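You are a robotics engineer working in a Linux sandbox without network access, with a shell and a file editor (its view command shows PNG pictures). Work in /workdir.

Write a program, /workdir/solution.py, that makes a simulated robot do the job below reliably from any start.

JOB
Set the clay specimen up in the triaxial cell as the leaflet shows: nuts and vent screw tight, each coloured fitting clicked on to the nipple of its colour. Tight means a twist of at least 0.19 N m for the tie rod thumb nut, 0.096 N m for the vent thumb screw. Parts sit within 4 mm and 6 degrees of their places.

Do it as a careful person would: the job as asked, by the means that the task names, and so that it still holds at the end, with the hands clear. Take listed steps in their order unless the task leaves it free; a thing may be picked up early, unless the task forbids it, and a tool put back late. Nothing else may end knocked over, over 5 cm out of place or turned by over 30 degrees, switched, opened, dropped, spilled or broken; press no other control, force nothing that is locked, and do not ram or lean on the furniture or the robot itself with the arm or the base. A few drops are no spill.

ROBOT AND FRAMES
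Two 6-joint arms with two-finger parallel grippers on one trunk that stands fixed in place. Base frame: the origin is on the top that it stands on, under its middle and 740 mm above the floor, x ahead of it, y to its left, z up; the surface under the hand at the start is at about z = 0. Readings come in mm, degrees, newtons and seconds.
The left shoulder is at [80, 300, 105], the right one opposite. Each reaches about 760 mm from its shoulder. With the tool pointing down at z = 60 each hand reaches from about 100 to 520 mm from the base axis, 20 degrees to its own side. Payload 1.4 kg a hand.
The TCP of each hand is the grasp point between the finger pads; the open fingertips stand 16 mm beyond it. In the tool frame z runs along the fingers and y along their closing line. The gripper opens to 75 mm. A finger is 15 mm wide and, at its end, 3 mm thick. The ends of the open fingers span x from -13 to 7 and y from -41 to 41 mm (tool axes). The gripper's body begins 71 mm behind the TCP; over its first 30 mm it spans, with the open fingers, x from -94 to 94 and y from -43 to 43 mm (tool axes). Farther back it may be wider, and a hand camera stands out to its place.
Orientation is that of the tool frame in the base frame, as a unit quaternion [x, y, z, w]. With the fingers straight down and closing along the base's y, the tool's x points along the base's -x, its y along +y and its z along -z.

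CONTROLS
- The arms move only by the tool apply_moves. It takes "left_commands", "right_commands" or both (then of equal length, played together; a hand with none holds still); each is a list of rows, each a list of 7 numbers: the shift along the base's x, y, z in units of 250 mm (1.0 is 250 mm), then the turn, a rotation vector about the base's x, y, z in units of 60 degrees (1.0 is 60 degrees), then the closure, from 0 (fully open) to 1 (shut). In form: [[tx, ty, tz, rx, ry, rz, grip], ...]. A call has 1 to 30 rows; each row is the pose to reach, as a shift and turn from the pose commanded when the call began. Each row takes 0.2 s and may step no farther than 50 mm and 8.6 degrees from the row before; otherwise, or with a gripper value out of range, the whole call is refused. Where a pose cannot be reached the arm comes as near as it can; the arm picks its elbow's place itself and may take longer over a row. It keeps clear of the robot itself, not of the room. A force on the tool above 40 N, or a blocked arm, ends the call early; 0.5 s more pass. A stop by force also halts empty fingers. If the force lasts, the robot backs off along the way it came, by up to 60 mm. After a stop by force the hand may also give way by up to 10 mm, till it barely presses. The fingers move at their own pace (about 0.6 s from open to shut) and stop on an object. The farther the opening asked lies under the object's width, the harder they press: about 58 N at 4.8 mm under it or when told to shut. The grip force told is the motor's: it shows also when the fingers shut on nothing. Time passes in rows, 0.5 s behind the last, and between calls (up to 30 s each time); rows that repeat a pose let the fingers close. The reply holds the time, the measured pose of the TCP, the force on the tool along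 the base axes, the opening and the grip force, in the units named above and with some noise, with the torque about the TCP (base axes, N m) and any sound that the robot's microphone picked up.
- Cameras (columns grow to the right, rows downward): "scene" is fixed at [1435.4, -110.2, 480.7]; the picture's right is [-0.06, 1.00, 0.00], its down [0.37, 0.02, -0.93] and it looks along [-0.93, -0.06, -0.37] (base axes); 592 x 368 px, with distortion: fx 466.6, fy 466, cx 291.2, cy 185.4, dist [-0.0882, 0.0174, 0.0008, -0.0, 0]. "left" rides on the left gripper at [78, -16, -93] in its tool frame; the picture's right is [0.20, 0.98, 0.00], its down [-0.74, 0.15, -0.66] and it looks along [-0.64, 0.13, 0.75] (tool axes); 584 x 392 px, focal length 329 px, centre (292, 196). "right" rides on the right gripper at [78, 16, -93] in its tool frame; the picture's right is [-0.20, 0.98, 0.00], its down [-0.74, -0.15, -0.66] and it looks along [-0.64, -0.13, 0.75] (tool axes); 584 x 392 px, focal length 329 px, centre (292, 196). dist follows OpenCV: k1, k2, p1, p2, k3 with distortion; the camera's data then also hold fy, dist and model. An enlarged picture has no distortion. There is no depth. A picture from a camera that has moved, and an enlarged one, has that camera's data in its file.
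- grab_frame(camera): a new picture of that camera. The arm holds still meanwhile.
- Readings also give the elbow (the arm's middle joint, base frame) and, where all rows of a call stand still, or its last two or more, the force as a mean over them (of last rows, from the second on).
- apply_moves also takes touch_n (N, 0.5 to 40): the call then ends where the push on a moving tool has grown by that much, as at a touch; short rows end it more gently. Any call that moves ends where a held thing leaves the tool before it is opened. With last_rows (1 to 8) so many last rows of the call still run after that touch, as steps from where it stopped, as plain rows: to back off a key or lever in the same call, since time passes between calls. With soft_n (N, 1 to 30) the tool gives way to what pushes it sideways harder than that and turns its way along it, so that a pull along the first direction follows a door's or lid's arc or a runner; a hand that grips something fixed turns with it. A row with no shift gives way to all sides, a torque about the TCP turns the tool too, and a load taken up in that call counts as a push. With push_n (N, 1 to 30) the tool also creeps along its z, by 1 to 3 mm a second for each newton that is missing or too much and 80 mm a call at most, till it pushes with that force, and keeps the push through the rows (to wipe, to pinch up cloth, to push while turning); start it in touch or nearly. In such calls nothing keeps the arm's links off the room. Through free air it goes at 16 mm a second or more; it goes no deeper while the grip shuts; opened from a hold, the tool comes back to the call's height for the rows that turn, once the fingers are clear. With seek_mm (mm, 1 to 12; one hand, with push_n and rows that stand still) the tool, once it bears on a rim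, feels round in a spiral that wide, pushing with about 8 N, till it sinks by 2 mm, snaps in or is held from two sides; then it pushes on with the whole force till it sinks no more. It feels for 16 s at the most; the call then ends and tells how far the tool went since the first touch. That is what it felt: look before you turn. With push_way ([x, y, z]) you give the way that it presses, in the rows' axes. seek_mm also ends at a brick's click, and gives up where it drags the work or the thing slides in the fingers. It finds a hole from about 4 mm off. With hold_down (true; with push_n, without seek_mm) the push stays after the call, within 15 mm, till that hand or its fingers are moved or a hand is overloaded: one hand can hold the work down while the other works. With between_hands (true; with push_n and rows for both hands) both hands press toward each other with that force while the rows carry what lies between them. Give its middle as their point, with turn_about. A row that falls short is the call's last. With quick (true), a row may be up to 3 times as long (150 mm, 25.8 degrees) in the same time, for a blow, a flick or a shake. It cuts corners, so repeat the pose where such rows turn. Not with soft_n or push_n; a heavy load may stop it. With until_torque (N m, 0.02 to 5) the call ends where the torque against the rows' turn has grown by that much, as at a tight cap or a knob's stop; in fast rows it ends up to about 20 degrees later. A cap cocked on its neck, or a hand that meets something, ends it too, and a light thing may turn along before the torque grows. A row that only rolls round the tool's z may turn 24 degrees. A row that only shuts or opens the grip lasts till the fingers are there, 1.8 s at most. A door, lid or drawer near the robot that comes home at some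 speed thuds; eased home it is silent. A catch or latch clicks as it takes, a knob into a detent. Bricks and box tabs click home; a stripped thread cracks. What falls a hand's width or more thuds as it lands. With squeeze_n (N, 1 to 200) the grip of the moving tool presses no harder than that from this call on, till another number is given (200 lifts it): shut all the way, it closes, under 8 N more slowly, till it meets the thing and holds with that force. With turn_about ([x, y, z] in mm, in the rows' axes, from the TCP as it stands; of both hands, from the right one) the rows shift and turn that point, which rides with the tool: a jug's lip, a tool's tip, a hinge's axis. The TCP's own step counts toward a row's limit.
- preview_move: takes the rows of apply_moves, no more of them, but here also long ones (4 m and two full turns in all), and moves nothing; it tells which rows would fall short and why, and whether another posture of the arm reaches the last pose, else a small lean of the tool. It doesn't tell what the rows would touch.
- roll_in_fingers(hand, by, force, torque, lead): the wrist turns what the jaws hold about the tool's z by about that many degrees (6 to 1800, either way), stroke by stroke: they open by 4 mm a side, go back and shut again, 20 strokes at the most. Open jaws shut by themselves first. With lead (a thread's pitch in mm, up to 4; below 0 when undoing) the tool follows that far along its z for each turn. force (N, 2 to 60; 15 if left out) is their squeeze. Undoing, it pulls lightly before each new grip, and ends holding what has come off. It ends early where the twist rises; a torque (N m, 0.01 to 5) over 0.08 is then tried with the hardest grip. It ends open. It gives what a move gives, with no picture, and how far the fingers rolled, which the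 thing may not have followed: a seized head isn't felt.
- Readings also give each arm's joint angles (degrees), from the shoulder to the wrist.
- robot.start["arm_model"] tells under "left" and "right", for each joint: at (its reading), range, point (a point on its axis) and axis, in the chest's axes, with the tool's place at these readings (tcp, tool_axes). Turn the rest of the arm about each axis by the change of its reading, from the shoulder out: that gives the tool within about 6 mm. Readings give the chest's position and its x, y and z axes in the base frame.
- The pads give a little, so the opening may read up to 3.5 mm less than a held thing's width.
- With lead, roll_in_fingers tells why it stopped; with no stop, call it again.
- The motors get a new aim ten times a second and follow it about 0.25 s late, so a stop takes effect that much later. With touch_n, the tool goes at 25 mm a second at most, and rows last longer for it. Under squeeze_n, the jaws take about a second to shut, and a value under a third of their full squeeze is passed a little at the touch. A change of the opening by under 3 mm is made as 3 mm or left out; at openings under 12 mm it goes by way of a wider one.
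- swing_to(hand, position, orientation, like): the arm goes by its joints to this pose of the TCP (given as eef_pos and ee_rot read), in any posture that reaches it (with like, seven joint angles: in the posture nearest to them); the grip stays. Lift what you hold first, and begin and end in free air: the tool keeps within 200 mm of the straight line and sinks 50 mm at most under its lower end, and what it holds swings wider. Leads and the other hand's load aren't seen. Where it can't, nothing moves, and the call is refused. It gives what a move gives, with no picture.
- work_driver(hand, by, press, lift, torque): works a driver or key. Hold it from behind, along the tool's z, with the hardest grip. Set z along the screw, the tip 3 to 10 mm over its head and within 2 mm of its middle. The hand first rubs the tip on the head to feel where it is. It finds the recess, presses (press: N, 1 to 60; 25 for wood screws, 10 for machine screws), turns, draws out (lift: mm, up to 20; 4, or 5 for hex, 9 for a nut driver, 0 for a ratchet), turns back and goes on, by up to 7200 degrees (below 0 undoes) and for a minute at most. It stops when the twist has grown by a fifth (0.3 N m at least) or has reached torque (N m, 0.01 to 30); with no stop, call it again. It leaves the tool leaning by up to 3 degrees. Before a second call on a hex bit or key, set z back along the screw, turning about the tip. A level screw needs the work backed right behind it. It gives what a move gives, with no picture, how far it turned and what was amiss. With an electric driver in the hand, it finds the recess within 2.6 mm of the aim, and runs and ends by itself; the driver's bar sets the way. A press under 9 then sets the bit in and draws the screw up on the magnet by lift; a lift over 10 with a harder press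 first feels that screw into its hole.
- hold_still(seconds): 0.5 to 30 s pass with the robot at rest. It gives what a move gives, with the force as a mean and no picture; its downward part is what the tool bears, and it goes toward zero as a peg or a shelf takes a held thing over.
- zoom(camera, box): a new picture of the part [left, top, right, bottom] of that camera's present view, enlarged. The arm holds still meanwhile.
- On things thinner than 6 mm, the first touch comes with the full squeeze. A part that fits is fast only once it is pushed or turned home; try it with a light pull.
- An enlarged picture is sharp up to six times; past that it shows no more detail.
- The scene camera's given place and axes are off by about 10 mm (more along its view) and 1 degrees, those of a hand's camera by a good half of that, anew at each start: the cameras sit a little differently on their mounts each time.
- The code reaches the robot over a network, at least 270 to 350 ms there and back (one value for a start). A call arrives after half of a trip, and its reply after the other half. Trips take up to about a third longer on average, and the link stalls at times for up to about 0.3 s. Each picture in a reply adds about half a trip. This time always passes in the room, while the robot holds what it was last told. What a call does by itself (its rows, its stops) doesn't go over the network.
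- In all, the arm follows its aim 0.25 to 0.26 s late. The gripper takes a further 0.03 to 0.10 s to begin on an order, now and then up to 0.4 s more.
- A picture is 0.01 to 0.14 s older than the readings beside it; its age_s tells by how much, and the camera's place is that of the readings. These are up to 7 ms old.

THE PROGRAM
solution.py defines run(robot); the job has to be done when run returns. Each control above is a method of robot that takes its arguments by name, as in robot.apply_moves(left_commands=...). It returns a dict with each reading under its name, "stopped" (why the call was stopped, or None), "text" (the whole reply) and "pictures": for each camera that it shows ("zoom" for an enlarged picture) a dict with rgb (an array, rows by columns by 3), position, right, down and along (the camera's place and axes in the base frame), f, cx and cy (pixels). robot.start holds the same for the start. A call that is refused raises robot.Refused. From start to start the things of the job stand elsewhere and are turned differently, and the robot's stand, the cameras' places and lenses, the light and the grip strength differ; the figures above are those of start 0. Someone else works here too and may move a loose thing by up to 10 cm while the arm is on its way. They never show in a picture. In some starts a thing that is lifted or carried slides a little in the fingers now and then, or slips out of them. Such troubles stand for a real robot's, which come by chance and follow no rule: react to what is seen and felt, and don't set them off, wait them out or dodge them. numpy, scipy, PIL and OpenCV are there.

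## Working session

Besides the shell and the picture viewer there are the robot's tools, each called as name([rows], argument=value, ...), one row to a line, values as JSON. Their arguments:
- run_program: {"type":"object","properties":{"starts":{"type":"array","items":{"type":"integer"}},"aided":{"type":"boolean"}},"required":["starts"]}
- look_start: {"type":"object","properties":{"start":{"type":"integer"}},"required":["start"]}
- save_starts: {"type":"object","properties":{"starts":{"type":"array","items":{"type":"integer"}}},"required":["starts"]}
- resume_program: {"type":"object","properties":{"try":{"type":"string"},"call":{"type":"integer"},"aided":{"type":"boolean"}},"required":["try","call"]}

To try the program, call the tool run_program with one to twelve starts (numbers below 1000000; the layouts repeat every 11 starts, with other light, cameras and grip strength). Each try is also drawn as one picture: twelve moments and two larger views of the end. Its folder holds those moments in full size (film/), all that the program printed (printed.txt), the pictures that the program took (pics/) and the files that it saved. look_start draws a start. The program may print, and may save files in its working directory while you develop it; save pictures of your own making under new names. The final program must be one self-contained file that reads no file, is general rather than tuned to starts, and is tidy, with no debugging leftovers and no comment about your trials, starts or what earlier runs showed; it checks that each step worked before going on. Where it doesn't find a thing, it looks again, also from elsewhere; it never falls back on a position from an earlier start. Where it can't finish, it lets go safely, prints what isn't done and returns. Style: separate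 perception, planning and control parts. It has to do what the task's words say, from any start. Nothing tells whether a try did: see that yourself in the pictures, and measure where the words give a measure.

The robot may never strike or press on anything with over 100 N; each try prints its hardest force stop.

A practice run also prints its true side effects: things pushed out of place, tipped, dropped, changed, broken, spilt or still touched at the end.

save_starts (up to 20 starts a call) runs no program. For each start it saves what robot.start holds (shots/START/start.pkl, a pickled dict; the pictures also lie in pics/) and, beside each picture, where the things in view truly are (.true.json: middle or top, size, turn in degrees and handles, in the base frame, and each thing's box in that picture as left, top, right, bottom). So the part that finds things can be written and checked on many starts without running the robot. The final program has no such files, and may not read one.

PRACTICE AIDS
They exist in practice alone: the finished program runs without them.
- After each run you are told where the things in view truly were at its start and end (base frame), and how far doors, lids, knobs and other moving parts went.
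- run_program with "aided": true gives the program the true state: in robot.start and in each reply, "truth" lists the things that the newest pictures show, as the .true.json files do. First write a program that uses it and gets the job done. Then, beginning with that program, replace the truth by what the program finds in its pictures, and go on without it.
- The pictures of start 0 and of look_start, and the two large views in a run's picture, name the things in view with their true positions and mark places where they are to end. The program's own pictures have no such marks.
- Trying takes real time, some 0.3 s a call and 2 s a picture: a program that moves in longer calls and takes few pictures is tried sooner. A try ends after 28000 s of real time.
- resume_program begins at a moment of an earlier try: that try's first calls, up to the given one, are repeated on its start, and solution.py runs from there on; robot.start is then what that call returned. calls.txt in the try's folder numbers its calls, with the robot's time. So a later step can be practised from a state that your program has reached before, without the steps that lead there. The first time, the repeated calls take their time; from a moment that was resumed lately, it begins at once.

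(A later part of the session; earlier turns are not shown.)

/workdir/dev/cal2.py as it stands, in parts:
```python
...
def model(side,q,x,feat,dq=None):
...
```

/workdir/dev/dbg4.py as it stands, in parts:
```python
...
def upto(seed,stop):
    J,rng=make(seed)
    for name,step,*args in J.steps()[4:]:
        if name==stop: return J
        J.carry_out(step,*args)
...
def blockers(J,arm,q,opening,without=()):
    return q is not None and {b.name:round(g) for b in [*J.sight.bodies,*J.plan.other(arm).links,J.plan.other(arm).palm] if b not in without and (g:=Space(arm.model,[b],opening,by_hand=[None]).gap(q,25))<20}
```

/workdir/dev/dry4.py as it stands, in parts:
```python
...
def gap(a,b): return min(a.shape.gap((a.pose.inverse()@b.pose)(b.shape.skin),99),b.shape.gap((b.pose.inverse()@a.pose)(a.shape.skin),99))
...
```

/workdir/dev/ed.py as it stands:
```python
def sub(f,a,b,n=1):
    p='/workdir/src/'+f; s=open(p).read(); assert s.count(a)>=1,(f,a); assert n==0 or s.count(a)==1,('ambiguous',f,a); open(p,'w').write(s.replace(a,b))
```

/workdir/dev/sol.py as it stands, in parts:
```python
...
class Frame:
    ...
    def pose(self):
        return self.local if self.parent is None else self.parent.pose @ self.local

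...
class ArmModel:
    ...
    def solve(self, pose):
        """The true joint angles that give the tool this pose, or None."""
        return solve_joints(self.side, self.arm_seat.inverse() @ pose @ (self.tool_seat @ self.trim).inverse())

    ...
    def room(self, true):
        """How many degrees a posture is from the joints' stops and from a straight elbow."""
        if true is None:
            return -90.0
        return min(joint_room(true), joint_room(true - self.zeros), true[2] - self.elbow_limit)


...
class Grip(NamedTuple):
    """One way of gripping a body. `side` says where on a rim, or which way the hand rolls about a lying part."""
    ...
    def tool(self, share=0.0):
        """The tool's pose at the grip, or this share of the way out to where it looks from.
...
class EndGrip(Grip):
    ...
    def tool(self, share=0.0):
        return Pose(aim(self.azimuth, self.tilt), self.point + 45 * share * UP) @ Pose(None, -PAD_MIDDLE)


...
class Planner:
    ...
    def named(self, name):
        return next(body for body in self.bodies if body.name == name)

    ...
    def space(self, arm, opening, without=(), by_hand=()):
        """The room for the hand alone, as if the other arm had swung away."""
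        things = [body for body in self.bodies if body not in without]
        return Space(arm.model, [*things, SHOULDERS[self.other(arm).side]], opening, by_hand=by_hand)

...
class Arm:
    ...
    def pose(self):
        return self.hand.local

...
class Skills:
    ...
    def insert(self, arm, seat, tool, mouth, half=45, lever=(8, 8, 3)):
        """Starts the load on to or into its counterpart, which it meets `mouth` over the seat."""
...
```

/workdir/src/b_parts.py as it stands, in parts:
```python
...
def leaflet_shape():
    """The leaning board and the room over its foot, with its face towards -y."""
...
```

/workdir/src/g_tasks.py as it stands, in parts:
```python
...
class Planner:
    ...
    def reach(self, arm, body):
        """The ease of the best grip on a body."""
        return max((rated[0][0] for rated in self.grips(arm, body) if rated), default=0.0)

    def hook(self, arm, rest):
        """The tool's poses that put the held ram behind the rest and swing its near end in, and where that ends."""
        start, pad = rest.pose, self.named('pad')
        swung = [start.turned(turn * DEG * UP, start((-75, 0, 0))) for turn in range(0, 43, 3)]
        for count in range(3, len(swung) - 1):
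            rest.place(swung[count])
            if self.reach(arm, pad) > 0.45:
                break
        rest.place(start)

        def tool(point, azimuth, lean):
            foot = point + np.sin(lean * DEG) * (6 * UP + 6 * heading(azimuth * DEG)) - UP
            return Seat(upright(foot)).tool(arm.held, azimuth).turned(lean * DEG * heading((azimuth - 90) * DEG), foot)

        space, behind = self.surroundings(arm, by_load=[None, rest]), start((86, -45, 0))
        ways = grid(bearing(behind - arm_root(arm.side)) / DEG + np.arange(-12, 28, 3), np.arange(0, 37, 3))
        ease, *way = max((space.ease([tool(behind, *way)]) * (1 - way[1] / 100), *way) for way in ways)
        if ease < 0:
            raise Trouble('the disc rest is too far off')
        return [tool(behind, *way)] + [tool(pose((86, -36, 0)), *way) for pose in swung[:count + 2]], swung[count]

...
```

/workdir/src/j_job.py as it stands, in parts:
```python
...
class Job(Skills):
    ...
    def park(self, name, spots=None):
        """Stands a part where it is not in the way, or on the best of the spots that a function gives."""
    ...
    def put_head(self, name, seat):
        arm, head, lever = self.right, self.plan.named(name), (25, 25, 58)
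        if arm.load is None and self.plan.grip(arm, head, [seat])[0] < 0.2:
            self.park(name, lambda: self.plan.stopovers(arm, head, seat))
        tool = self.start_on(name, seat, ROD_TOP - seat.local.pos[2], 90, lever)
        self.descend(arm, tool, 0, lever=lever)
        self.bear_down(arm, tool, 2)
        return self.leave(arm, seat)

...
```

```bash
cd /workdir; cut -c1-260 logs/081_start406/log.txt | head -30
```

```text
## set_chamber() try0 t0 c0 real0
  at r[296.9 142.7 202.9] miss[ 0.5 -1.9  2.7] c2 w27.7 
  look#1 c5 True [0.8] 1s hand[ 2.8  7.4 -0.9][-0.5 -0.1 -0.2] chamber[-0.6 -1.6 -0. ]0
  settle 0.8 0.2,-0.0 -1.0,-0.2,-0.0 0.0,1.0,0.9 0.4,1.0,0.1 0.4,0.7,-0.1
  shut 7.3 miss[1.5 0.6 0. ] F53.0
  close_on chamber az60 t59 True
  in_hand#2 c13  [] 0s grasp[0. 0. 0.][0. 0. 0.]
  at r[353.8 -92.3 358.6] miss[ 0.8 -0.6  2.6] c14 w7.2 
  at l[383.3 120.2 238.8] miss[ 1.2 -0.5 -0.7] c16 w75.0 
  place_hand#3 c18  [0.82] 0s hand[-0.6  0.4 -1.3][-0.2  0.  -0.1]
  settle 1.0 0.3,-1.4,1.5 -2.1,-0.9,-0.0 -1.9,-0.9,-0.3 0.3,-0.8,-0.5
  look#4 c26 True [0.97] 1s hand[-2.5 -1.6 -0.3][ 0.2 -0.1 -0. ] grasp[ 1.3 -0.3  0.5][ 0.2 -1.1 -0.4]
  settle 0.9 -0.7,-0.1,-0.5
  look#5 c55 True [0.94] 2s hand[ 1.6 -0.2  0.5][-0.1  0.4  1. ] grasp[-2.7 -0.2 -0.5][ 0.8  0.1 -1. ]
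  insert -0.0,0.2,-1.6 0.6,0.4,-1.2 -0.7,-0.3,0.2 -0.2,0.0,-0.5 -0.0,0.1,0.4 -0.3,-0.1,-0.6 -0.4,-0.4,0.3 -0.0,-0.1,0.1 0.6,0.2,0.8 1.0,0.3,0.7 -0.1,-0.3,-0.0 -0.1,-0.0,-0.5 0.4,0.3,0.4 -0.1,-0.1,0.3 -0.6,-0.3,0.1 -0.3,-0.2,-0.5 0.1,-0.0,0.1 -0.4,-0.2,0.5 -0.8
  press 6 miss[ 0.3 -1.6 -0.8] F[0.7 0.3 2.9] tilt58/58 
  press 0 miss[-1.1 -1.  -0.4] F[-0.3 -0.3 -1.1] tilt58/58 
  released chamber at [ 388.1 -117.8   22. ] off[-1.1 -1.   0. ] t1034
  look#6 c74 True [0.97] 2s hand[ 0.4  1.  -0.7][-0.5 -0.3 -0.8] chamber[-0.3 -0.8 -0.5]0
## end t1038 c74 real80 cpu8
```

```bash
cd /workdir/dev; export OMP_NUM_THREADS=1; cat dry4.py; cat dbg4.py; sed -n '/def leaflet_shape/,/^def /p' ../src/b_parts.py; grep -E '^(139|154|120)' /tmp/d4.txt | cut -c1-400
```

```text
"""dry run on random layouts: python3 dry4.py [-v] [-m] from to"""
import sys; sys.path.insert(0,'/workdir/dev')
import dry2
from dry2 import *
def fa(s,a,b): b.lost=False
Skills.find_again=fa
RNG={'base':((366,-156,121),(462,-79,154)),'leaflet':((360,-546,121),(482,-494,146)),'rest':((684,-254,106),(770,-156,150)),'tray':((176,-26,113),(231,73,164)),
'head':((608,-414,112),(678,-350,169)),'chamber':((460,-306,0),(578,-192,1)),'specimen':((560,-215,0),(650,18,1)),
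'blue':((392,70,0),(495,140,1)),'red':((268,158,0),(448,234,1)),'yellow':((296,50,0),(460,194,1))}
def gap(a,b): return min(a.shape.gap((a.pose.inverse()@b.pose)(b.shape.skin),99),b.shape.gap((b.pose.inverse()@a.pose)(a.shape.skin),99))
def make(seed):
    J=setup(11+seed%11); rng=np.random.default_rng(seed)
    while 1:
        done=[J.plan.named('trunk')]
        for n,(lo,hi) in RNG.items():
            b=J.plan.named(n)
            for _ in range(30):
                x,y,t=rng.uniform(lo,hi); b.place(upright((x,y,0),t*DEG))
                if all(gap(b,o)>(20 if n in NIPPLES or o.name=='trunk' else 27) for o in done): break
            else: break
            b.home=Frame(b.local,b.parent); done.append(b)
        else: break
    J.plan.mark_table(); J.rest_home=J.plan.named('rest').pose; return J,rng
wrap_(Skills,'make_handy',lambda s,a,r:OUT.append('HANDY'))
wrap_(Skills,'put_back',lambda s,a,r:OUT.append('BACK'))
S={}
cl=Skills.close_on
def close_on(s,a,g):
    b=g.body
    if b.name==S.get('move') and b.parent is None:
        S['move']=None; old=b.pose
        for _ in range(50):
            b.place(old.shifted(S['rng'].uniform(50,85)*heading(S['rng'].uniform(0,7))))
            if all(gap(b,o)>15 for o in s.sight.bodies if o is not b and o.parent is None) and s.plan.inland(b.pose.pos)>0: break
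        else: b.place(old)
        OUT.append(f'MOVED {b.name} {b.pose.pos[:2].round()}'); S['log']=OUT[-1]; return False
    return cl(s,a,g)
Skills.close_on=close_on
if __name__=='__main__':
  A=[int(x) for x in sys.argv[1:] if x[0]!='-']
  for seed in (range(*A) if len(A)==2 and '-l' not in sys.argv else A):
    J,rng=make(seed); T=time.process_time(); lines=[]; ok='ok'; S.update(rng=rng,log='',move='-m' in sys.argv and rng.choice(['specimen','chamber','head','red','blue','yellow','specimen','chamber']))
    lay=' '.join(f'{n[:4]}{J.plan.named(n).pose.pos[:2].round().astype(int)}'+(f'{J.plan.named(n).pose.yaw/DEG:.0f}' if n in('base','rest','tray','head') else '') for n in RNG)
    for name,step,*args in J.steps()[4:]:
        t=time.process_time(); OUT.clear(); err=''
        def f(*a):
            try: step(*a)
            except Exception as e:
                OUT.append('!'+str(e))
                if not isinstance(e,Trouble): traceback.print_exc()
                raise
        try: J.carry_out(f,*args)
        except Exception as e: err=ok='FAILED'
        if V or err or any(o[0]=='!' or o=='HANDY' for o in OUT): lines.append(f"  {name}: {time.process_time()-t:.0f}s "+" ".join(OUT)[:400 if V else 150]+' '+err)
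        if err: break
    print('==',seed,ok,S['log'],f'cpu{time.process_time()-T:.0f}',*([lay] if ok!='ok' or V else []),flush=True)
    for l in lines: print(l,flush=True)
import sys; sys.path.insert(0,'/workdir/dev')
from dry4 import *
def upto(seed,stop):
    J,rng=make(seed)
    for name,step,*args in J.steps()[4:]:
        if name==stop: return J
        J.carry_out(step,*args)
def why(J,arm,poses,space):
    o=[]
    for p in poses:
        q=arm.model.solve(p); o.append('far' if q is None else f'r{arm.model.room(q):.0f}g{space.gap(q,30):.0f}')
    return o
def blockers(J,arm,q,opening,without=()):
    return q is not None and {b.name:round(g) for b in [*J.sight.bodies,*J.plan.other(arm).links,J.plan.other(arm).palm] if b not in without and (g:=Space(arm.model,[b],opening,by_hand=[None]).gap(q,25))<20}
def leaflet_shape():
    """The leaning board and the room over its foot, with its face towards -y."""
    corners = [(x, y, z) for x in (-210, 210) for y, z in ((-92, 0), (55, 265), (68, 265), (96, 0))]
    shape = Shape().block(corners)
    shape.lines = [(np.array(corners[a], float), np.array(corners[b], float))
                   for a, b in ((0, 1), (4, 5), (0, 4), (1, 5), (0, 3))]
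    shape.paint('paper', [(x, -92 + 0.555 * z, z) for x in (-200, -70, 70, 200) for z in (8, 130, 255)])
    shape.paint('paper', grid(np.linspace(-200, 200, 6), -88, 8)).paint('paper', grid(-202, (-20, 30, 80), 0))
    return shape.paint('table', grid(np.linspace(-200, 200, 6), -112, 0)).paint('table', grid(-228, (-85, -30, 30, 85), 0))


def rest_shape():
```

```bash
cd /workdir/dev; export OMP_NUM_THREADS=1; grep -A3 -E '^== (139|154)' /tmp/d4.txt | cut -c1-330; cat > t7.py <<'E'
from dbg4 import *
for seed in map(int,sys.argv[1:]):
    J=upto(seed,'the head'); arm=J.right; h=J.plan.named('head'); L=J.plan.named('leaflet')
    print(seed,'head',h.pose.pos,h.pose.yaw/DEG,'leaf',L.pose.pos,L.pose.yaw/DEG)
    res=[]
    for t in (30,36,42,48,54,60):
      for az in range(-90,60,6):
        g=Grip(h,az,t); qs=[arm.model.solve(g.tool(s)) for s in (0,1)]
        r=min(arm.model.room(q) for q in qs)
        if r>0:
            sp=J.plan.space(arm,g.opening,by_hand=[None,h]); gap=min(sp.gap(q,30) for q in qs)
            res.append((round(gap,1),round(r),t,az,blockers(J,arm,qs[0],g.opening,[h])))
    for x in sorted(res,key=lambda x:-x[0])[:5]: print('  ',x)
E
timeout 500 python3 t7.py 139 64 & timeout 500 python3 t7.py 154 > /tmp/o2; wait; cat /tmp/o2
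```

```text
== 139 FAILED MOVED chamber [ 457. -308.] cpu196 base[ 406 -111]126 leaf[ 369 -497] rest[ 750 -231]144 tray[183  72]122 head[ 627 -372]168 cham[ 471 -252] spec[607  -7] blue[395 137] red[392 183] yell[298 180]
  the head: 151s NONE aside 0.81 az-36 t48 0.86 az-24 t48 0.91 az-18 t48 0.95 az-12 t48 0.98 az0 t48 0.94 az6 t48 0.87 az6 t48 0.72 az6 t42 0.51 az6 t52 0.32 az18 t52  FAILED
== 140 ok MOVED chamber [ 435. -332.] cpu51
== 141 ok MOVED red [300. 170.] cpu50
--
== 154 FAILED MOVED chamber [ 574. -250.] cpu157 base[ 422 -105]128 leaf[ 384 -499] rest[ 729 -168]145 tray[223  48]125 head[ 672 -381]148 cham[ 555 -200] spec[619 -18] blue[475  97] red[359 201] yell[433  59]
  the head: 129s NONE aside 0.81 az-36 t48 0.86 az-24 t48 0.91 az-18 t48 0.95 az-12 t48 0.98 az-6 t48 0.93 az0 t48 0.87 az6 t48 0.84 az12 t42 0.59 az18 t42 0.31 az24 t FAILED
== 155 ok MOVED yellow [368.  56.] cpu52
== 156 ok MOVED chamber [ 463. -365.] cpu70
139 head [ 627.4 -372.1    0. ] 167.9328098977299 leaf [ 369.  -496.6    0. ] 123.18097396877327
   (np.float64(1.6), 6, 54, -60, {'specimen': 7, 'base': 7, 'leaflet': 2, 'rest': 7, 'disc': 7, 'pad': 7, 'tray': 7, 'nut': 7, 'washer': 7, 'ram': 7, 'vent screw': 7, 'yellow': 7, 'red': 7, 'blue': 7, 'chamber': 7, 'trunk': 7, 'rods': 7, 'link': 7, 'palm': 7})
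   (np.float64(0.0), 34, 54, -36, {'specimen': 7, 'base': 7, 'leaflet': 0, 'rest': 7, 'disc': 7, 'pad': 7, 'tray': 7, 'nut': 7, 'washer': 7, 'ram': 7, 'vent screw': 7, 'yellow': 7, 'red': 7, 'blue': 7, 'chamber': 7, 'trunk': 7, 'rods': 7, 'link': 7, 'palm': 7})
   (np.float64(-0.3), 29, 54, -42, {'specimen': 7, 'base': 7, 'leaflet': 0, 'rest': 7, 'disc': 7, 'pad': 7, 'tray': 7, 'nut': 7, 'washer': 7, 'ram': 7, 'vent screw': 7, 'yellow': 7, 'red': 7, 'blue': 7, 'chamber': 7, 'trunk': 7, 'rods': 7, 'link': 7, 'palm': 7})
   (np.float64(-0.3), 37, 54, -30, {'specimen': 7, 'base': 7, 'leaflet': 0, 'rest': 7, 'disc': 7, 'pad': 7, 'tray': 7, 'nut': 7, 'washer': 7, 'ram': 7, 'vent screw': 7, 'yellow': 7, 'red': 7, 'blue': 7, 'chamber': 7, 'trunk': 7, 'rods': 7, 'link': 7, 'palm': 7})
   (np.float64(-1.2), 39, 54, -24, {'specimen': 7, 'base': 7, 'leaflet': -1, 'rest': 7, 'disc': 7, 'pad': 7, 'tray': 7, 'nut': 7, 'washer': 7, 'ram': 7, 'vent screw': 7, 'yellow': 7, 'red': 7, 'blue': 7, 'chamber': 7, 'trunk': 7, 'rods': 7, 'link': 7, 'palm': 7})
64 head [ 656.6 -411.     0. ] 166.7185229412899 leaf [ 398.9 -501.4    0. ] 123.11396755139171
   (np.float64(-1.0), 28, 54, -36, {'specimen': 7, 'base': 7, 'leaflet': -1, 'rest': 7, 'disc': 7, 'pad': 7, 'tray': 7, 'nut': 7, 'washer': 7, 'ram': 7, 'vent screw': 7, 'yellow': 7, 'red': 7, 'blue': 7, 'chamber': 7, 'trunk': 7, 'rods': 7, 'link': 7, 'palm': 7})
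   (np.float64(-1.3), 24, 54, -42, {'specimen': 7, 'base': 7, 'leaflet': -1, 'rest': 7, 'disc': 7, 'pad': 7, 'tray': 7, 'nut': 7, 'washer': 7, 'ram': 7, 'vent screw': 7, 'yellow': 7, 'red': 7, 'blue': 7, 'chamber': 7, 'trunk': 7, 'rods': 7, 'link': 7, 'palm': 7})
   (np.float64(-1.4), 31, 54, -30, {'specimen': 7, 'base': 7, 'leaflet': -1, 'rest': 7, 'disc': 7, 'pad': 7, 'tray': 7, 'nut': 7, 'washer': 7, 'ram': 7, 'vent screw': 7, 'yellow': 7, 'red': 7, 'blue': 7, 'chamber': 7, 'trunk': 7, 'rods': 7, 'link': 7, 'palm': 7})
   (np.float64(-2.4), 18, 54, -48, {'specimen': 7, 'base': 7, 'leaflet': -2, 'rest': 7, 'disc': 7, 'pad': 7, 'tray': 7, 'nut': 7, 'washer': 7, 'ram': 7, 'vent screw': 7, 'yellow': 7, 'red': 7, 'blue': 7, 'chamber': 7, 'trunk': 7, 'rods': 7, 'link': 7, 'palm': 7})
   (np.float64(-2.5), 33, 54, -24, {'specimen': 7, 'base': 7, 'leaflet': -3, 'rest': 7, 'disc': 7, 'pad': 7, 'tray': 7, 'nut': 7, 'washer': 7, 'ram': 7, 'vent screw': 7, 'yellow': 7, 'red': 7, 'blue': 7, 'chamber': 7, 'trunk': 7, 'rods': 7, 'link': 7, 'palm': 7})
154 head [ 672.1 -381.2    0. ] 147.88960207764032 leaf [ 384.3 -498.8    0. ] 122.97544517438553
   (np.float64(-6.3), 29, 54, -36, {'specimen': 7, 'base': 7, 'leaflet': -6, 'rest': 7, 'disc': 7, 'pad': 7, 'tray': 7, 'nut': 7, 'washer': 7, 'ram': 7, 'vent screw': 7, 'yellow': 7, 'red': 7, 'blue': 7, 'chamber': 7, 'trunk': 7, 'rods': 7, 'link': 7, 'palm': 7})
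   (np.float64(-6.7), 24, 54, -42, {'specimen': 7, 'base': 7, 'leaflet': -7, 'rest': 7, 'disc': 7, 'pad': 7, 'tray': 7, 'nut': 7, 'washer': 7, 'ram': 7, 'vent screw': 7, 'yellow': 7, 'red': 7, 'blue': 7, 'chamber': 7, 'trunk': 7, 'rods': 7, 'link': 7, 'palm': 7})
   (np.float64(-6.7), 32, 54, -30, {'specimen': 7, 'base': 7, 'leaflet': -7, 'rest': 7, 'disc': 7, 'pad': 7, 'tray': 7, 'nut': 7, 'washer': 7, 'ram': 7, 'vent screw': 7, 'yellow': 7, 'red': 7, 'blue': 7, 'chamber': 7, 'trunk': 7, 'rods': 7, 'link': 7, 'palm': 7})
   (np.float64(-7.9), 35, 54, -24, {'specimen': 7, 'base': 7, 'leaflet': -8, 'rest': 7, 'disc': 7, 'pad': 7, 'tray': 7, 'nut': 7, 'washer': 7, 'ram': 7, 'vent screw': 7, 'yellow': 7, 'red': 7, 'blue': 7, 'chamber': 7, 'trunk': 7, 'rods': 7, 'link': 7, 'palm': 7})
   (np.float64(-8.0), 16, 54, -48, {'specimen': 7, 'base': 7, 'leaflet': -8, 'rest': 7, 'disc': 7, 'pad': 7, 'tray': 7, 'nut': 7, 'washer': 7, 'ram': 7, 'vent screw': 7, 'yellow': 7, 'red': 7, 'blue': 7, 'chamber': 7, 'trunk': 7, 'rods': 7, 'link': 7, 'palm': 7})
```

```bash
cd /workdir/dev; export OMP_NUM_THREADS=1; sed -n '/^class Body/,$p' ../src/a_geometry.py; cat > e1.py <<'E'
import sys; sys.path.insert(0,'/workdir/dev')
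from ed import sub
sub('b_parts.py','def leaflet_shape():','def leaflet_shape(half=210):')
sub('b_parts.py','for x in (-210, 210) for y, z','for x in (-half, half) for y, z')
sub('g_tasks.py','''    def hook(self, arm, rest):''','''    def skirt_leaflet(self, arm, body):
        """Gives up as much of the room that is kept between the elbow and the leaflet as a grip on a body needs."""
        for less in (0, 5, 10, 15, 0):
            self.named('leaflet').shape = leaflet_shape(210 - less)
            if self.reach(arm, body) > 0.08:
                break

    def hook(self, arm, rest):''')
sub('j_job.py','''[seat])[0] < 0.2:
            self.park(name''','''[seat])[0] < 0.2:
            self.plan.skirt_leaflet(arm, head)
            self.park(name''')
E
python3 e1.py; cd ..; python3 dev/build.py; cd dev; timeout 550 python3 dry4.py -m -l 139 64 & timeout 550 python3 dry4.py -m -l 154 >/tmp/o2; wait; cat /tmp/o2
```

```text
class Body(Frame):
    """A shape in a place."""

    def __init__(self, name, shape, local, parent=None):
        super().__init__(local, parent)
        self.name, self.shape = name, shape
        self.home = Frame(local, parent)  # where it was at first, which counts if that is a holder
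        self.lost = False

    @property
    def middle(self):
        return self.pose(self.shape.middle)

    @property
    def strayed(self):
        """Whether it is lost, or what it rides on is."""
        return any(frame.lost for frame in self.chain() if isinstance(frame, Body))

    @property
    def at_home(self):
        return not self.lost and norm(self.pose.pos - self.home.pose.pos) < 6

    @property
    def tipped(self):
        return self.pose.lean > 60 * DEG

    @property
    def footprint(self):
        """The point under its middle at the height of what it rests on."""
        return np.r_[self.middle[:2], self.pose(self.shape.skin)[:, 2].min()] if self.tipped else self.pose.pos

    def family(self, bodies):
        """This body and those of the given ones that ride on it."""
        return [self] + [body for body in bodies if self in body.chain()[1:]]


class Trouble(Exception):
    """A step did not work out."""
== 139 ok MOVED chamber [ 457. -308.] cpu74
== 64 ok MOVED yellow [405.  80.] cpu60
== 154 ok MOVED chamber [ 574. -250.] cpu57
```

```bash
cd /workdir; cat dev/build.py; python3 -m pyflakes dev/sol.py 2>&1 | head; python3 - <<'E'
import ast,re,collections
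s=open('/workdir/dev/sol.py').read(); t=ast.parse(s)
words=collections.Counter(re.findall(r'\w+',s))
names=set()
for n in ast.walk(t):
    if isinstance(n,(ast.FunctionDef,ast.ClassDef)): names.add(n.name)
    if isinstance(n,ast.Name) and isinstance(n.ctx,ast.Store): names.add(n.id)
    if isinstance(n,ast.Attribute) and isinstance(n.ctx,ast.Store): names.add(n.attr)
    if isinstance(n,ast.alias): names.add(n.asname or n.name)
    if isinstance(n,ast.arg): names.add(n.arg)
print('once:',[n for n in names if words[n]==1])
L=s.split('\n'); print(len(L),'lines; >120:',sum(len(l)>120 for l in L),'>125:',sum(len(l)>125 for l in L),'max',max(map(len,L)))
for f in ast.walk(t):
    if isinstance(f,ast.FunctionDef):
        st={n.id for n in ast.walk(f) if isinstance(n,ast.Name) and isinstance(n.ctx,ast.Store)}|{a.arg for a in f.args.args}
        ld={n.id for n in ast.walk(f) if isinstance(n,ast.Name) and isinstance(n.ctx,ast.Load)}
        u=st-ld-{'_','self'}
        if u: print(f.name,u)
E
sed -n 1,32p dev/sol.py; awk 'length>120{print FILENAME":"FNR": "$0}' src/*.py
```

```text
import glob,sys
parts=sorted(glob.glob('/workdir/src/[a-z]_*.py'))
txt=''.join(open(p).read() for p in parts)
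open('/workdir/dev/sol.py','w').write(txt)
if len(sys.argv)>1: open('/workdir/solution.py','w').write(txt)
python3.13: No module named pyflakes
once: ['__call__', '__len__', 'on_level', '__matmul__']
3264 lines; >120: 19 >125: 4 max 130
tool {'back', 'azimuth'}
landing {'pose'}
"""Sets a clay specimen up in a triaxial cell with a two-armed robot."""
from contextlib import suppress
from functools import cached_property
from heapq import heappop, heappush
from typing import NamedTuple

import cv2
import numpy as np
from scipy.spatial import ConvexHull
from scipy.spatial.transform import Rotation

# =====================================================================================
# Geometry (millimetres; angles in radians unless a name or comment says degrees)
# =====================================================================================
DEG = np.pi / 180
UP = np.array([0.0, 0.0, 1.0])


def rot_x(a):
    c, s = np.cos(a), np.sin(a)
    return np.array([[1, 0, 0], [0, c, -s], [0, s, c]])


def rot_y(a):
    c, s = np.cos(a), np.sin(a)
    return np.array([[c, 0, s], [0, 1, 0], [-s, 0, c]])


def rot_z(a):
    c, s = np.cos(a), np.sin(a)
    return np.array([[c, -s, 0], [s, c, 0], [0, 0, 1]])

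src/b_parts.py:92:     return shape.paint('table', grid(np.linspace(-200, 200, 6), -112, 0)).paint('table', grid(-228, (-85, -30, 30, 85), 0))
src/b_parts.py:125: LEANS = {'specimen': (90,), 'chamber': (90,), 'pad': (90, 180), 'nut': (90, 180), 'ram': (86.2,), 'vent screw': (79.4, 180),
src/b_parts.py:180: THREADS = {'nut': Thread(ROD_TOP - NUT_SEAT, 7.0, 1.25, 0.19, FULL_SQUEEZE), 'vent screw': Thread(8.0, 5.8, 1.0, 0.096, 40)}
src/d_fit.py:115:         column, row = np.moveaxis(np.floor((np.clip(pixels, -9, 9999) + 0.5) * size / self.size).astype(np.int32), -1, 0)
src/d_fit.py:367:         for view, rate in zip(self.views * (slack > 0 and self.body.name not in CARRIED and self.body.name != 'head'), rates):
src/d_fit.py:427:         rests = skin[:, 2].min() > -3 and any(other.shape.gap(other.pose.inverse()(skin), 9) < 7 for other in self.others)
src/d_sight.py:152:             fit = Fit(sights, {frame: doubt * (widen if frame in scans else 1) for frame, doubt in free.items()}, screens)
src/d_sight.py:270:         found = [(Search(views, family, others, lean).run(*area, hints=() if lean else hints) - 0.03 * bool(lean), body.pose)
src/f_hand.py:121:         """A pose, leaned outward about a point of the tool till the joints have this room, by `most` degrees at most."""
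src/g_plan.py:9: SHOULDERS = {side: Body('shoulder', Shape().drum(72, 0, 185), Pose(None, arm_root(side) * (1, 1, 0))) for side in SIDE_SIGN}
src/g_tasks.py:460:         goals = sorted((goal for goal in goals if apart(goal, home)[0] < 40), key=lambda goal: np.dot(apart(goal, home), (1, 1)))
src/g_tasks.py:464:         """The tilt and the two azimuths between which the hand has room to turn a screw. A flat hand grips it less well."""
src/g_tasks.py:468:             eases = [space.ease(tool_at(corner - drop * UP, azimuth, tilt) for drop in (7, -2, -30)) for azimuth in AZIMUTHS]
src/g_tasks.py:503:         postures = list(self.viewpoints(arm, self.named('base').pose((0, -20, 50)), range(-50, 51, 25), (260, 340), (-35, 0, 35)))
src/g_tasks.py:534:         postures = [arm.model.solve(Pose(aim(sign * turn, 35), arm_root(arm.side) + 290 * heading(sign * turn * DEG) + 190 * UP))
src/i_skills.py:107:         """Moves a tall part on the table that keeps `choose` from finding a grip on a body; tells whether there was one."""
src/j_job.py:7: MISHAPS = (Trouble, ArithmeticError, LookupError, TypeError, ValueError, cv2.error)  # a fit or a plan may break down, too
src/j_job.py:266:         self.install('head', self.seat((0, 0, height), way=((0, 0), (0, ROD_TOP - height + 18)), keyed=True), self.put_head)
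src/j_job.py:315:             poses = [tool(height).turned(turn * DEG * UP, foot) for turn in self.plan.free_turn(arm, tool(height), foot)]
```

```bash
cd /workdir; sed -n 346,464p src/d_fit.py; grep -n -A3 'def on_level' src/d_fit.py; grep -l on_level dev/*.py
```

```text
    def outline(self, view, places, slack):
        """How well a round body's edges fit at each place, give or take `slack` millimetres."""
        ways, shape, rates = view.frame.pose.pos - places[:, :3], self.body.shape, np.zeros(len(places))
        far, high = np.median(np.hypot(ways[:, 0], ways[:, 1])), np.median(ways[:, 2])
        facing = np.arctan2(ways[:, 1], ways[:, 0])
        yaws = places[:, 3] if self.turns else facing
        sides = np.rint(wrap(facing - yaws) / (20 * DEG)) * 20 * DEG
        for side in np.unique(sides):
            eye, these = self.rest.inverse()(far * heading(side) + high * UP), sides == side
            points, tangents, _ = shape.edge_points(eye, norm(eye), shape.extent / 5)
            shown = ~shape.hides(eye, points, -0.25)
            pixels, ahead = (view.project(self.spots(self.rest(local[shown]), places[these], yaws[these]))
                             for local in (points, points + 0.1 * tangents))
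            rates[these] = view.on_edges(pixels, ahead, slack * view.focal / norm(eye) / 2).mean(axis=1)
        return rates

    def rate(self, places, slack=0.0):
        """How well the body fits at each place, in the view where it fits best."""
        rates = np.array([np.concatenate([self.colours(view, places[first:first + 5000])
                                          for first in range(0, len(places), 5000)]) for view in self.views])
        for view, rate in zip(self.views * (slack > 0 and self.body.name not in CARRIED and self.body.name != 'head'), rates):
            likely = rate >= 0.4 * rate.max()
            rate[~likely] = 0
            rate[likely] *= 0.05 + self.outline(view, places[likely], slack).clip(0)
        return rates.max(axis=0)

    def grounded(self, places):
        """The places with the height of the table, or of the highest flat top there."""
        places[:, 2] = 0
        for other in self.others:
            if other.name in FLAT_TOP and not self.body.shape.blocks:
                top = other.pose.pos[2] + FLAT_TOP[other.name]
                over = other.shape.distance(other.pose.inverse()(places[:, :3] * (1, 1, 0) + (top - 1) * UP)) < 0
                places[over, 2] = places[over, 2].clip(top)
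        return places

    def candidates(self, low, high, count):
        size, lever = 15.0 if self.body.shape.turns else 5.0, 0.7 * self.body.shape.extent
        tries = int(np.clip(np.prod(np.subtract(high, low)) / size ** 2 * (12 if self.turns else 1.5), 3000, 50000))
        places = self.chance.uniform((*low, 0, 0), (*high, 0, 2 * np.pi * self.turns), (tries, 4))
        for share, kept in ((1, 20), (1, 12), (0.6, 6), (0.3, 3), (0.15, 1)):
            rates = self.rate(self.grounded(places), size * share + 1)
            places, best = places[np.argsort(-rates)[:3000]], []
            while len(places) and len(best) < kept * count:
                best.append(places[0])
                away = np.c_[places[:, :2] - places[0, :2], wrap(places[:, 3] - places[0, 3]) * lever]
                places = places[np.linalg.norm(away, axis=1) > 8 + 1.5 * size]
            noise = self.chance.normal(size=(60 * len(best), 4)) * (size, size, 0, size / lever * self.turns)
            places = np.vstack([best, np.resize(best, noise.shape) + share * noise])
        return np.array(best)

    def clashes(self):
        """Whether the body reaches well into another."""
        shape, pose = self.body.shape, self.body.pose
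        return any(other.shape.gap((other.pose.inverse() @ pose)(shape.skin), 0) < -7 for other in self.others
                   if shape.opaque or other.shape.blocks)

    def merit(self, fit):
        place, (share, count) = self.body.pose @ self.rest.inverse(), fit.support()
        enough = 0.35 * self.body.shape.extent * min(view.scale(self.body.middle) for view in self.views)
        return share * min(1, count / enough) * np.sqrt(self.rate(np.array([[*place.pos, place.yaw]]))[0])

    def verify(self, place, rise, hinted=False):
        body, turns = self.body, self.turns
        reach = 2 if hinted else max(10, body.shape.extent / 12)
        body.place(upright(place[:3], place[3]) @ self.rest)
        fit = Fit([(view, self.family) for view in self.views],
                  {body: level_spread(body, (50, 50, rise), 5 * turns)}, self.others)
        fit.scan(body, level_spread(body, (reach, reach, 0), 3 * turns), 800)
        fit.refine((8, 6, 4, 3, 2) if rise > 2 else (5, 3, 2))
        return self.merit(fit) if hinted or not self.clashes() else 0.0, body.local

    def propped(self, level, end, pitch):
        """Fits a lying body as if it were raised by an angle about one of its ends, as on the edge of another thing."""
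        body, doubt = self.body, spread((4, 8, 8), (6, 5, 0))
        crosswise = unit(np.cross(level.axis, UP)) * (-1 if end else 1)
        body.place(level.turned(pitch * DEG * crosswise, level(end * body.shape.bounds[1][2] * UP)))
        fit = Fit([(view, [body]) for view in self.views], {body: 4 * doubt}, self.others)
        fit.scan(body, doubt, 1000).refine((6, 4, 3, 2))
        skin = body.pose(body.shape.skin)
        rests = skin[:, 2].min() > -3 and any(other.shape.gap(other.pose.inverse()(skin), 9) < 7 for other in self.others)
        return self.merit(fit) - 0.05 if rests and not self.clashes() else 0.0, body.local

    def run(self, low, high, rise=0.0, hints=()):
        """Puts the body in the best place between two corners or in a hinted pose, and gives its merit (0 to 1).

        `rise` is how far from the table the cameras' errors may make it seem.
        """
        found = [(0.0, self.body.local)] + [self.verify((*hint.pos, hint.yaw), 0.5, True) for hint in hints]
        for count in (6, 12, 16):
            places = self.candidates(low, high, count)
            rates = self.rate(places, 3)
            found += [self.verify(place, rise) for place in places[rates >= 0.5 * rates.max()]]
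            merit, self.body.local = max(found, key=lambda pair: pair[0])
            if merit > SURE:
                break
        if self.body.tipped and self.body.shape.extent > 35 and LIKELY < merit <= SURE:
            level = self.body.pose
            found += [self.propped(level, end, pitch) for end, pitch in grid((0, 1), (8, 18))]
            merit, self.body.local = max(found, key=lambda pair: pair[0])
        if self.body.name == 'head':
            turn_to_holes(self.body, range(360), self.views, self.others)
        return merit


def turn_to_holes(head, turns, views, screens):
    """Turns the head by the angle that puts its holes on the darkest spots of its face, and gives that angle."""
    poses = [head.pose.turned(turn * DEG * UP, head.pose.pos) for turn in turns]
    holes = np.array([pose(np.c_[[*RODS, VENT_HOLE], np.full(4, HEAD_THICK + 0.1)]) for pose in poses]).reshape(-1, 3)
    darkness = 0.0
    for view in views:
        inner, outer = (np.log(view.sample(view.project(holes[:, None] + ring(radius, 0))).sum(axis=2) + 24)
                        for radius in (1.2, 8))
        seen = view.shows(holes, 3) & view.sees(holes, [head, *screens])
        darkness += np.where(seen, (np.percentile(outer, 30, axis=1) - inner.mean(axis=1)).clip(0, 0.7), 0.06)
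    best = darkness.reshape(-1, 4).sum(axis=1).argmax()
    head.place(poses[best])
    return turns[best]
33:    def on_level(self, pixel, height):
34-        """The point at a given height that a pixel shows."""
35-        pose = self.frame.pose
36-        ray = pose.rot @ np.r_[(np.asarray(pixel) - self.centre) / self.focal, 1]
dev/real_074.py
dev/sol.py
dev/t_model.py
```

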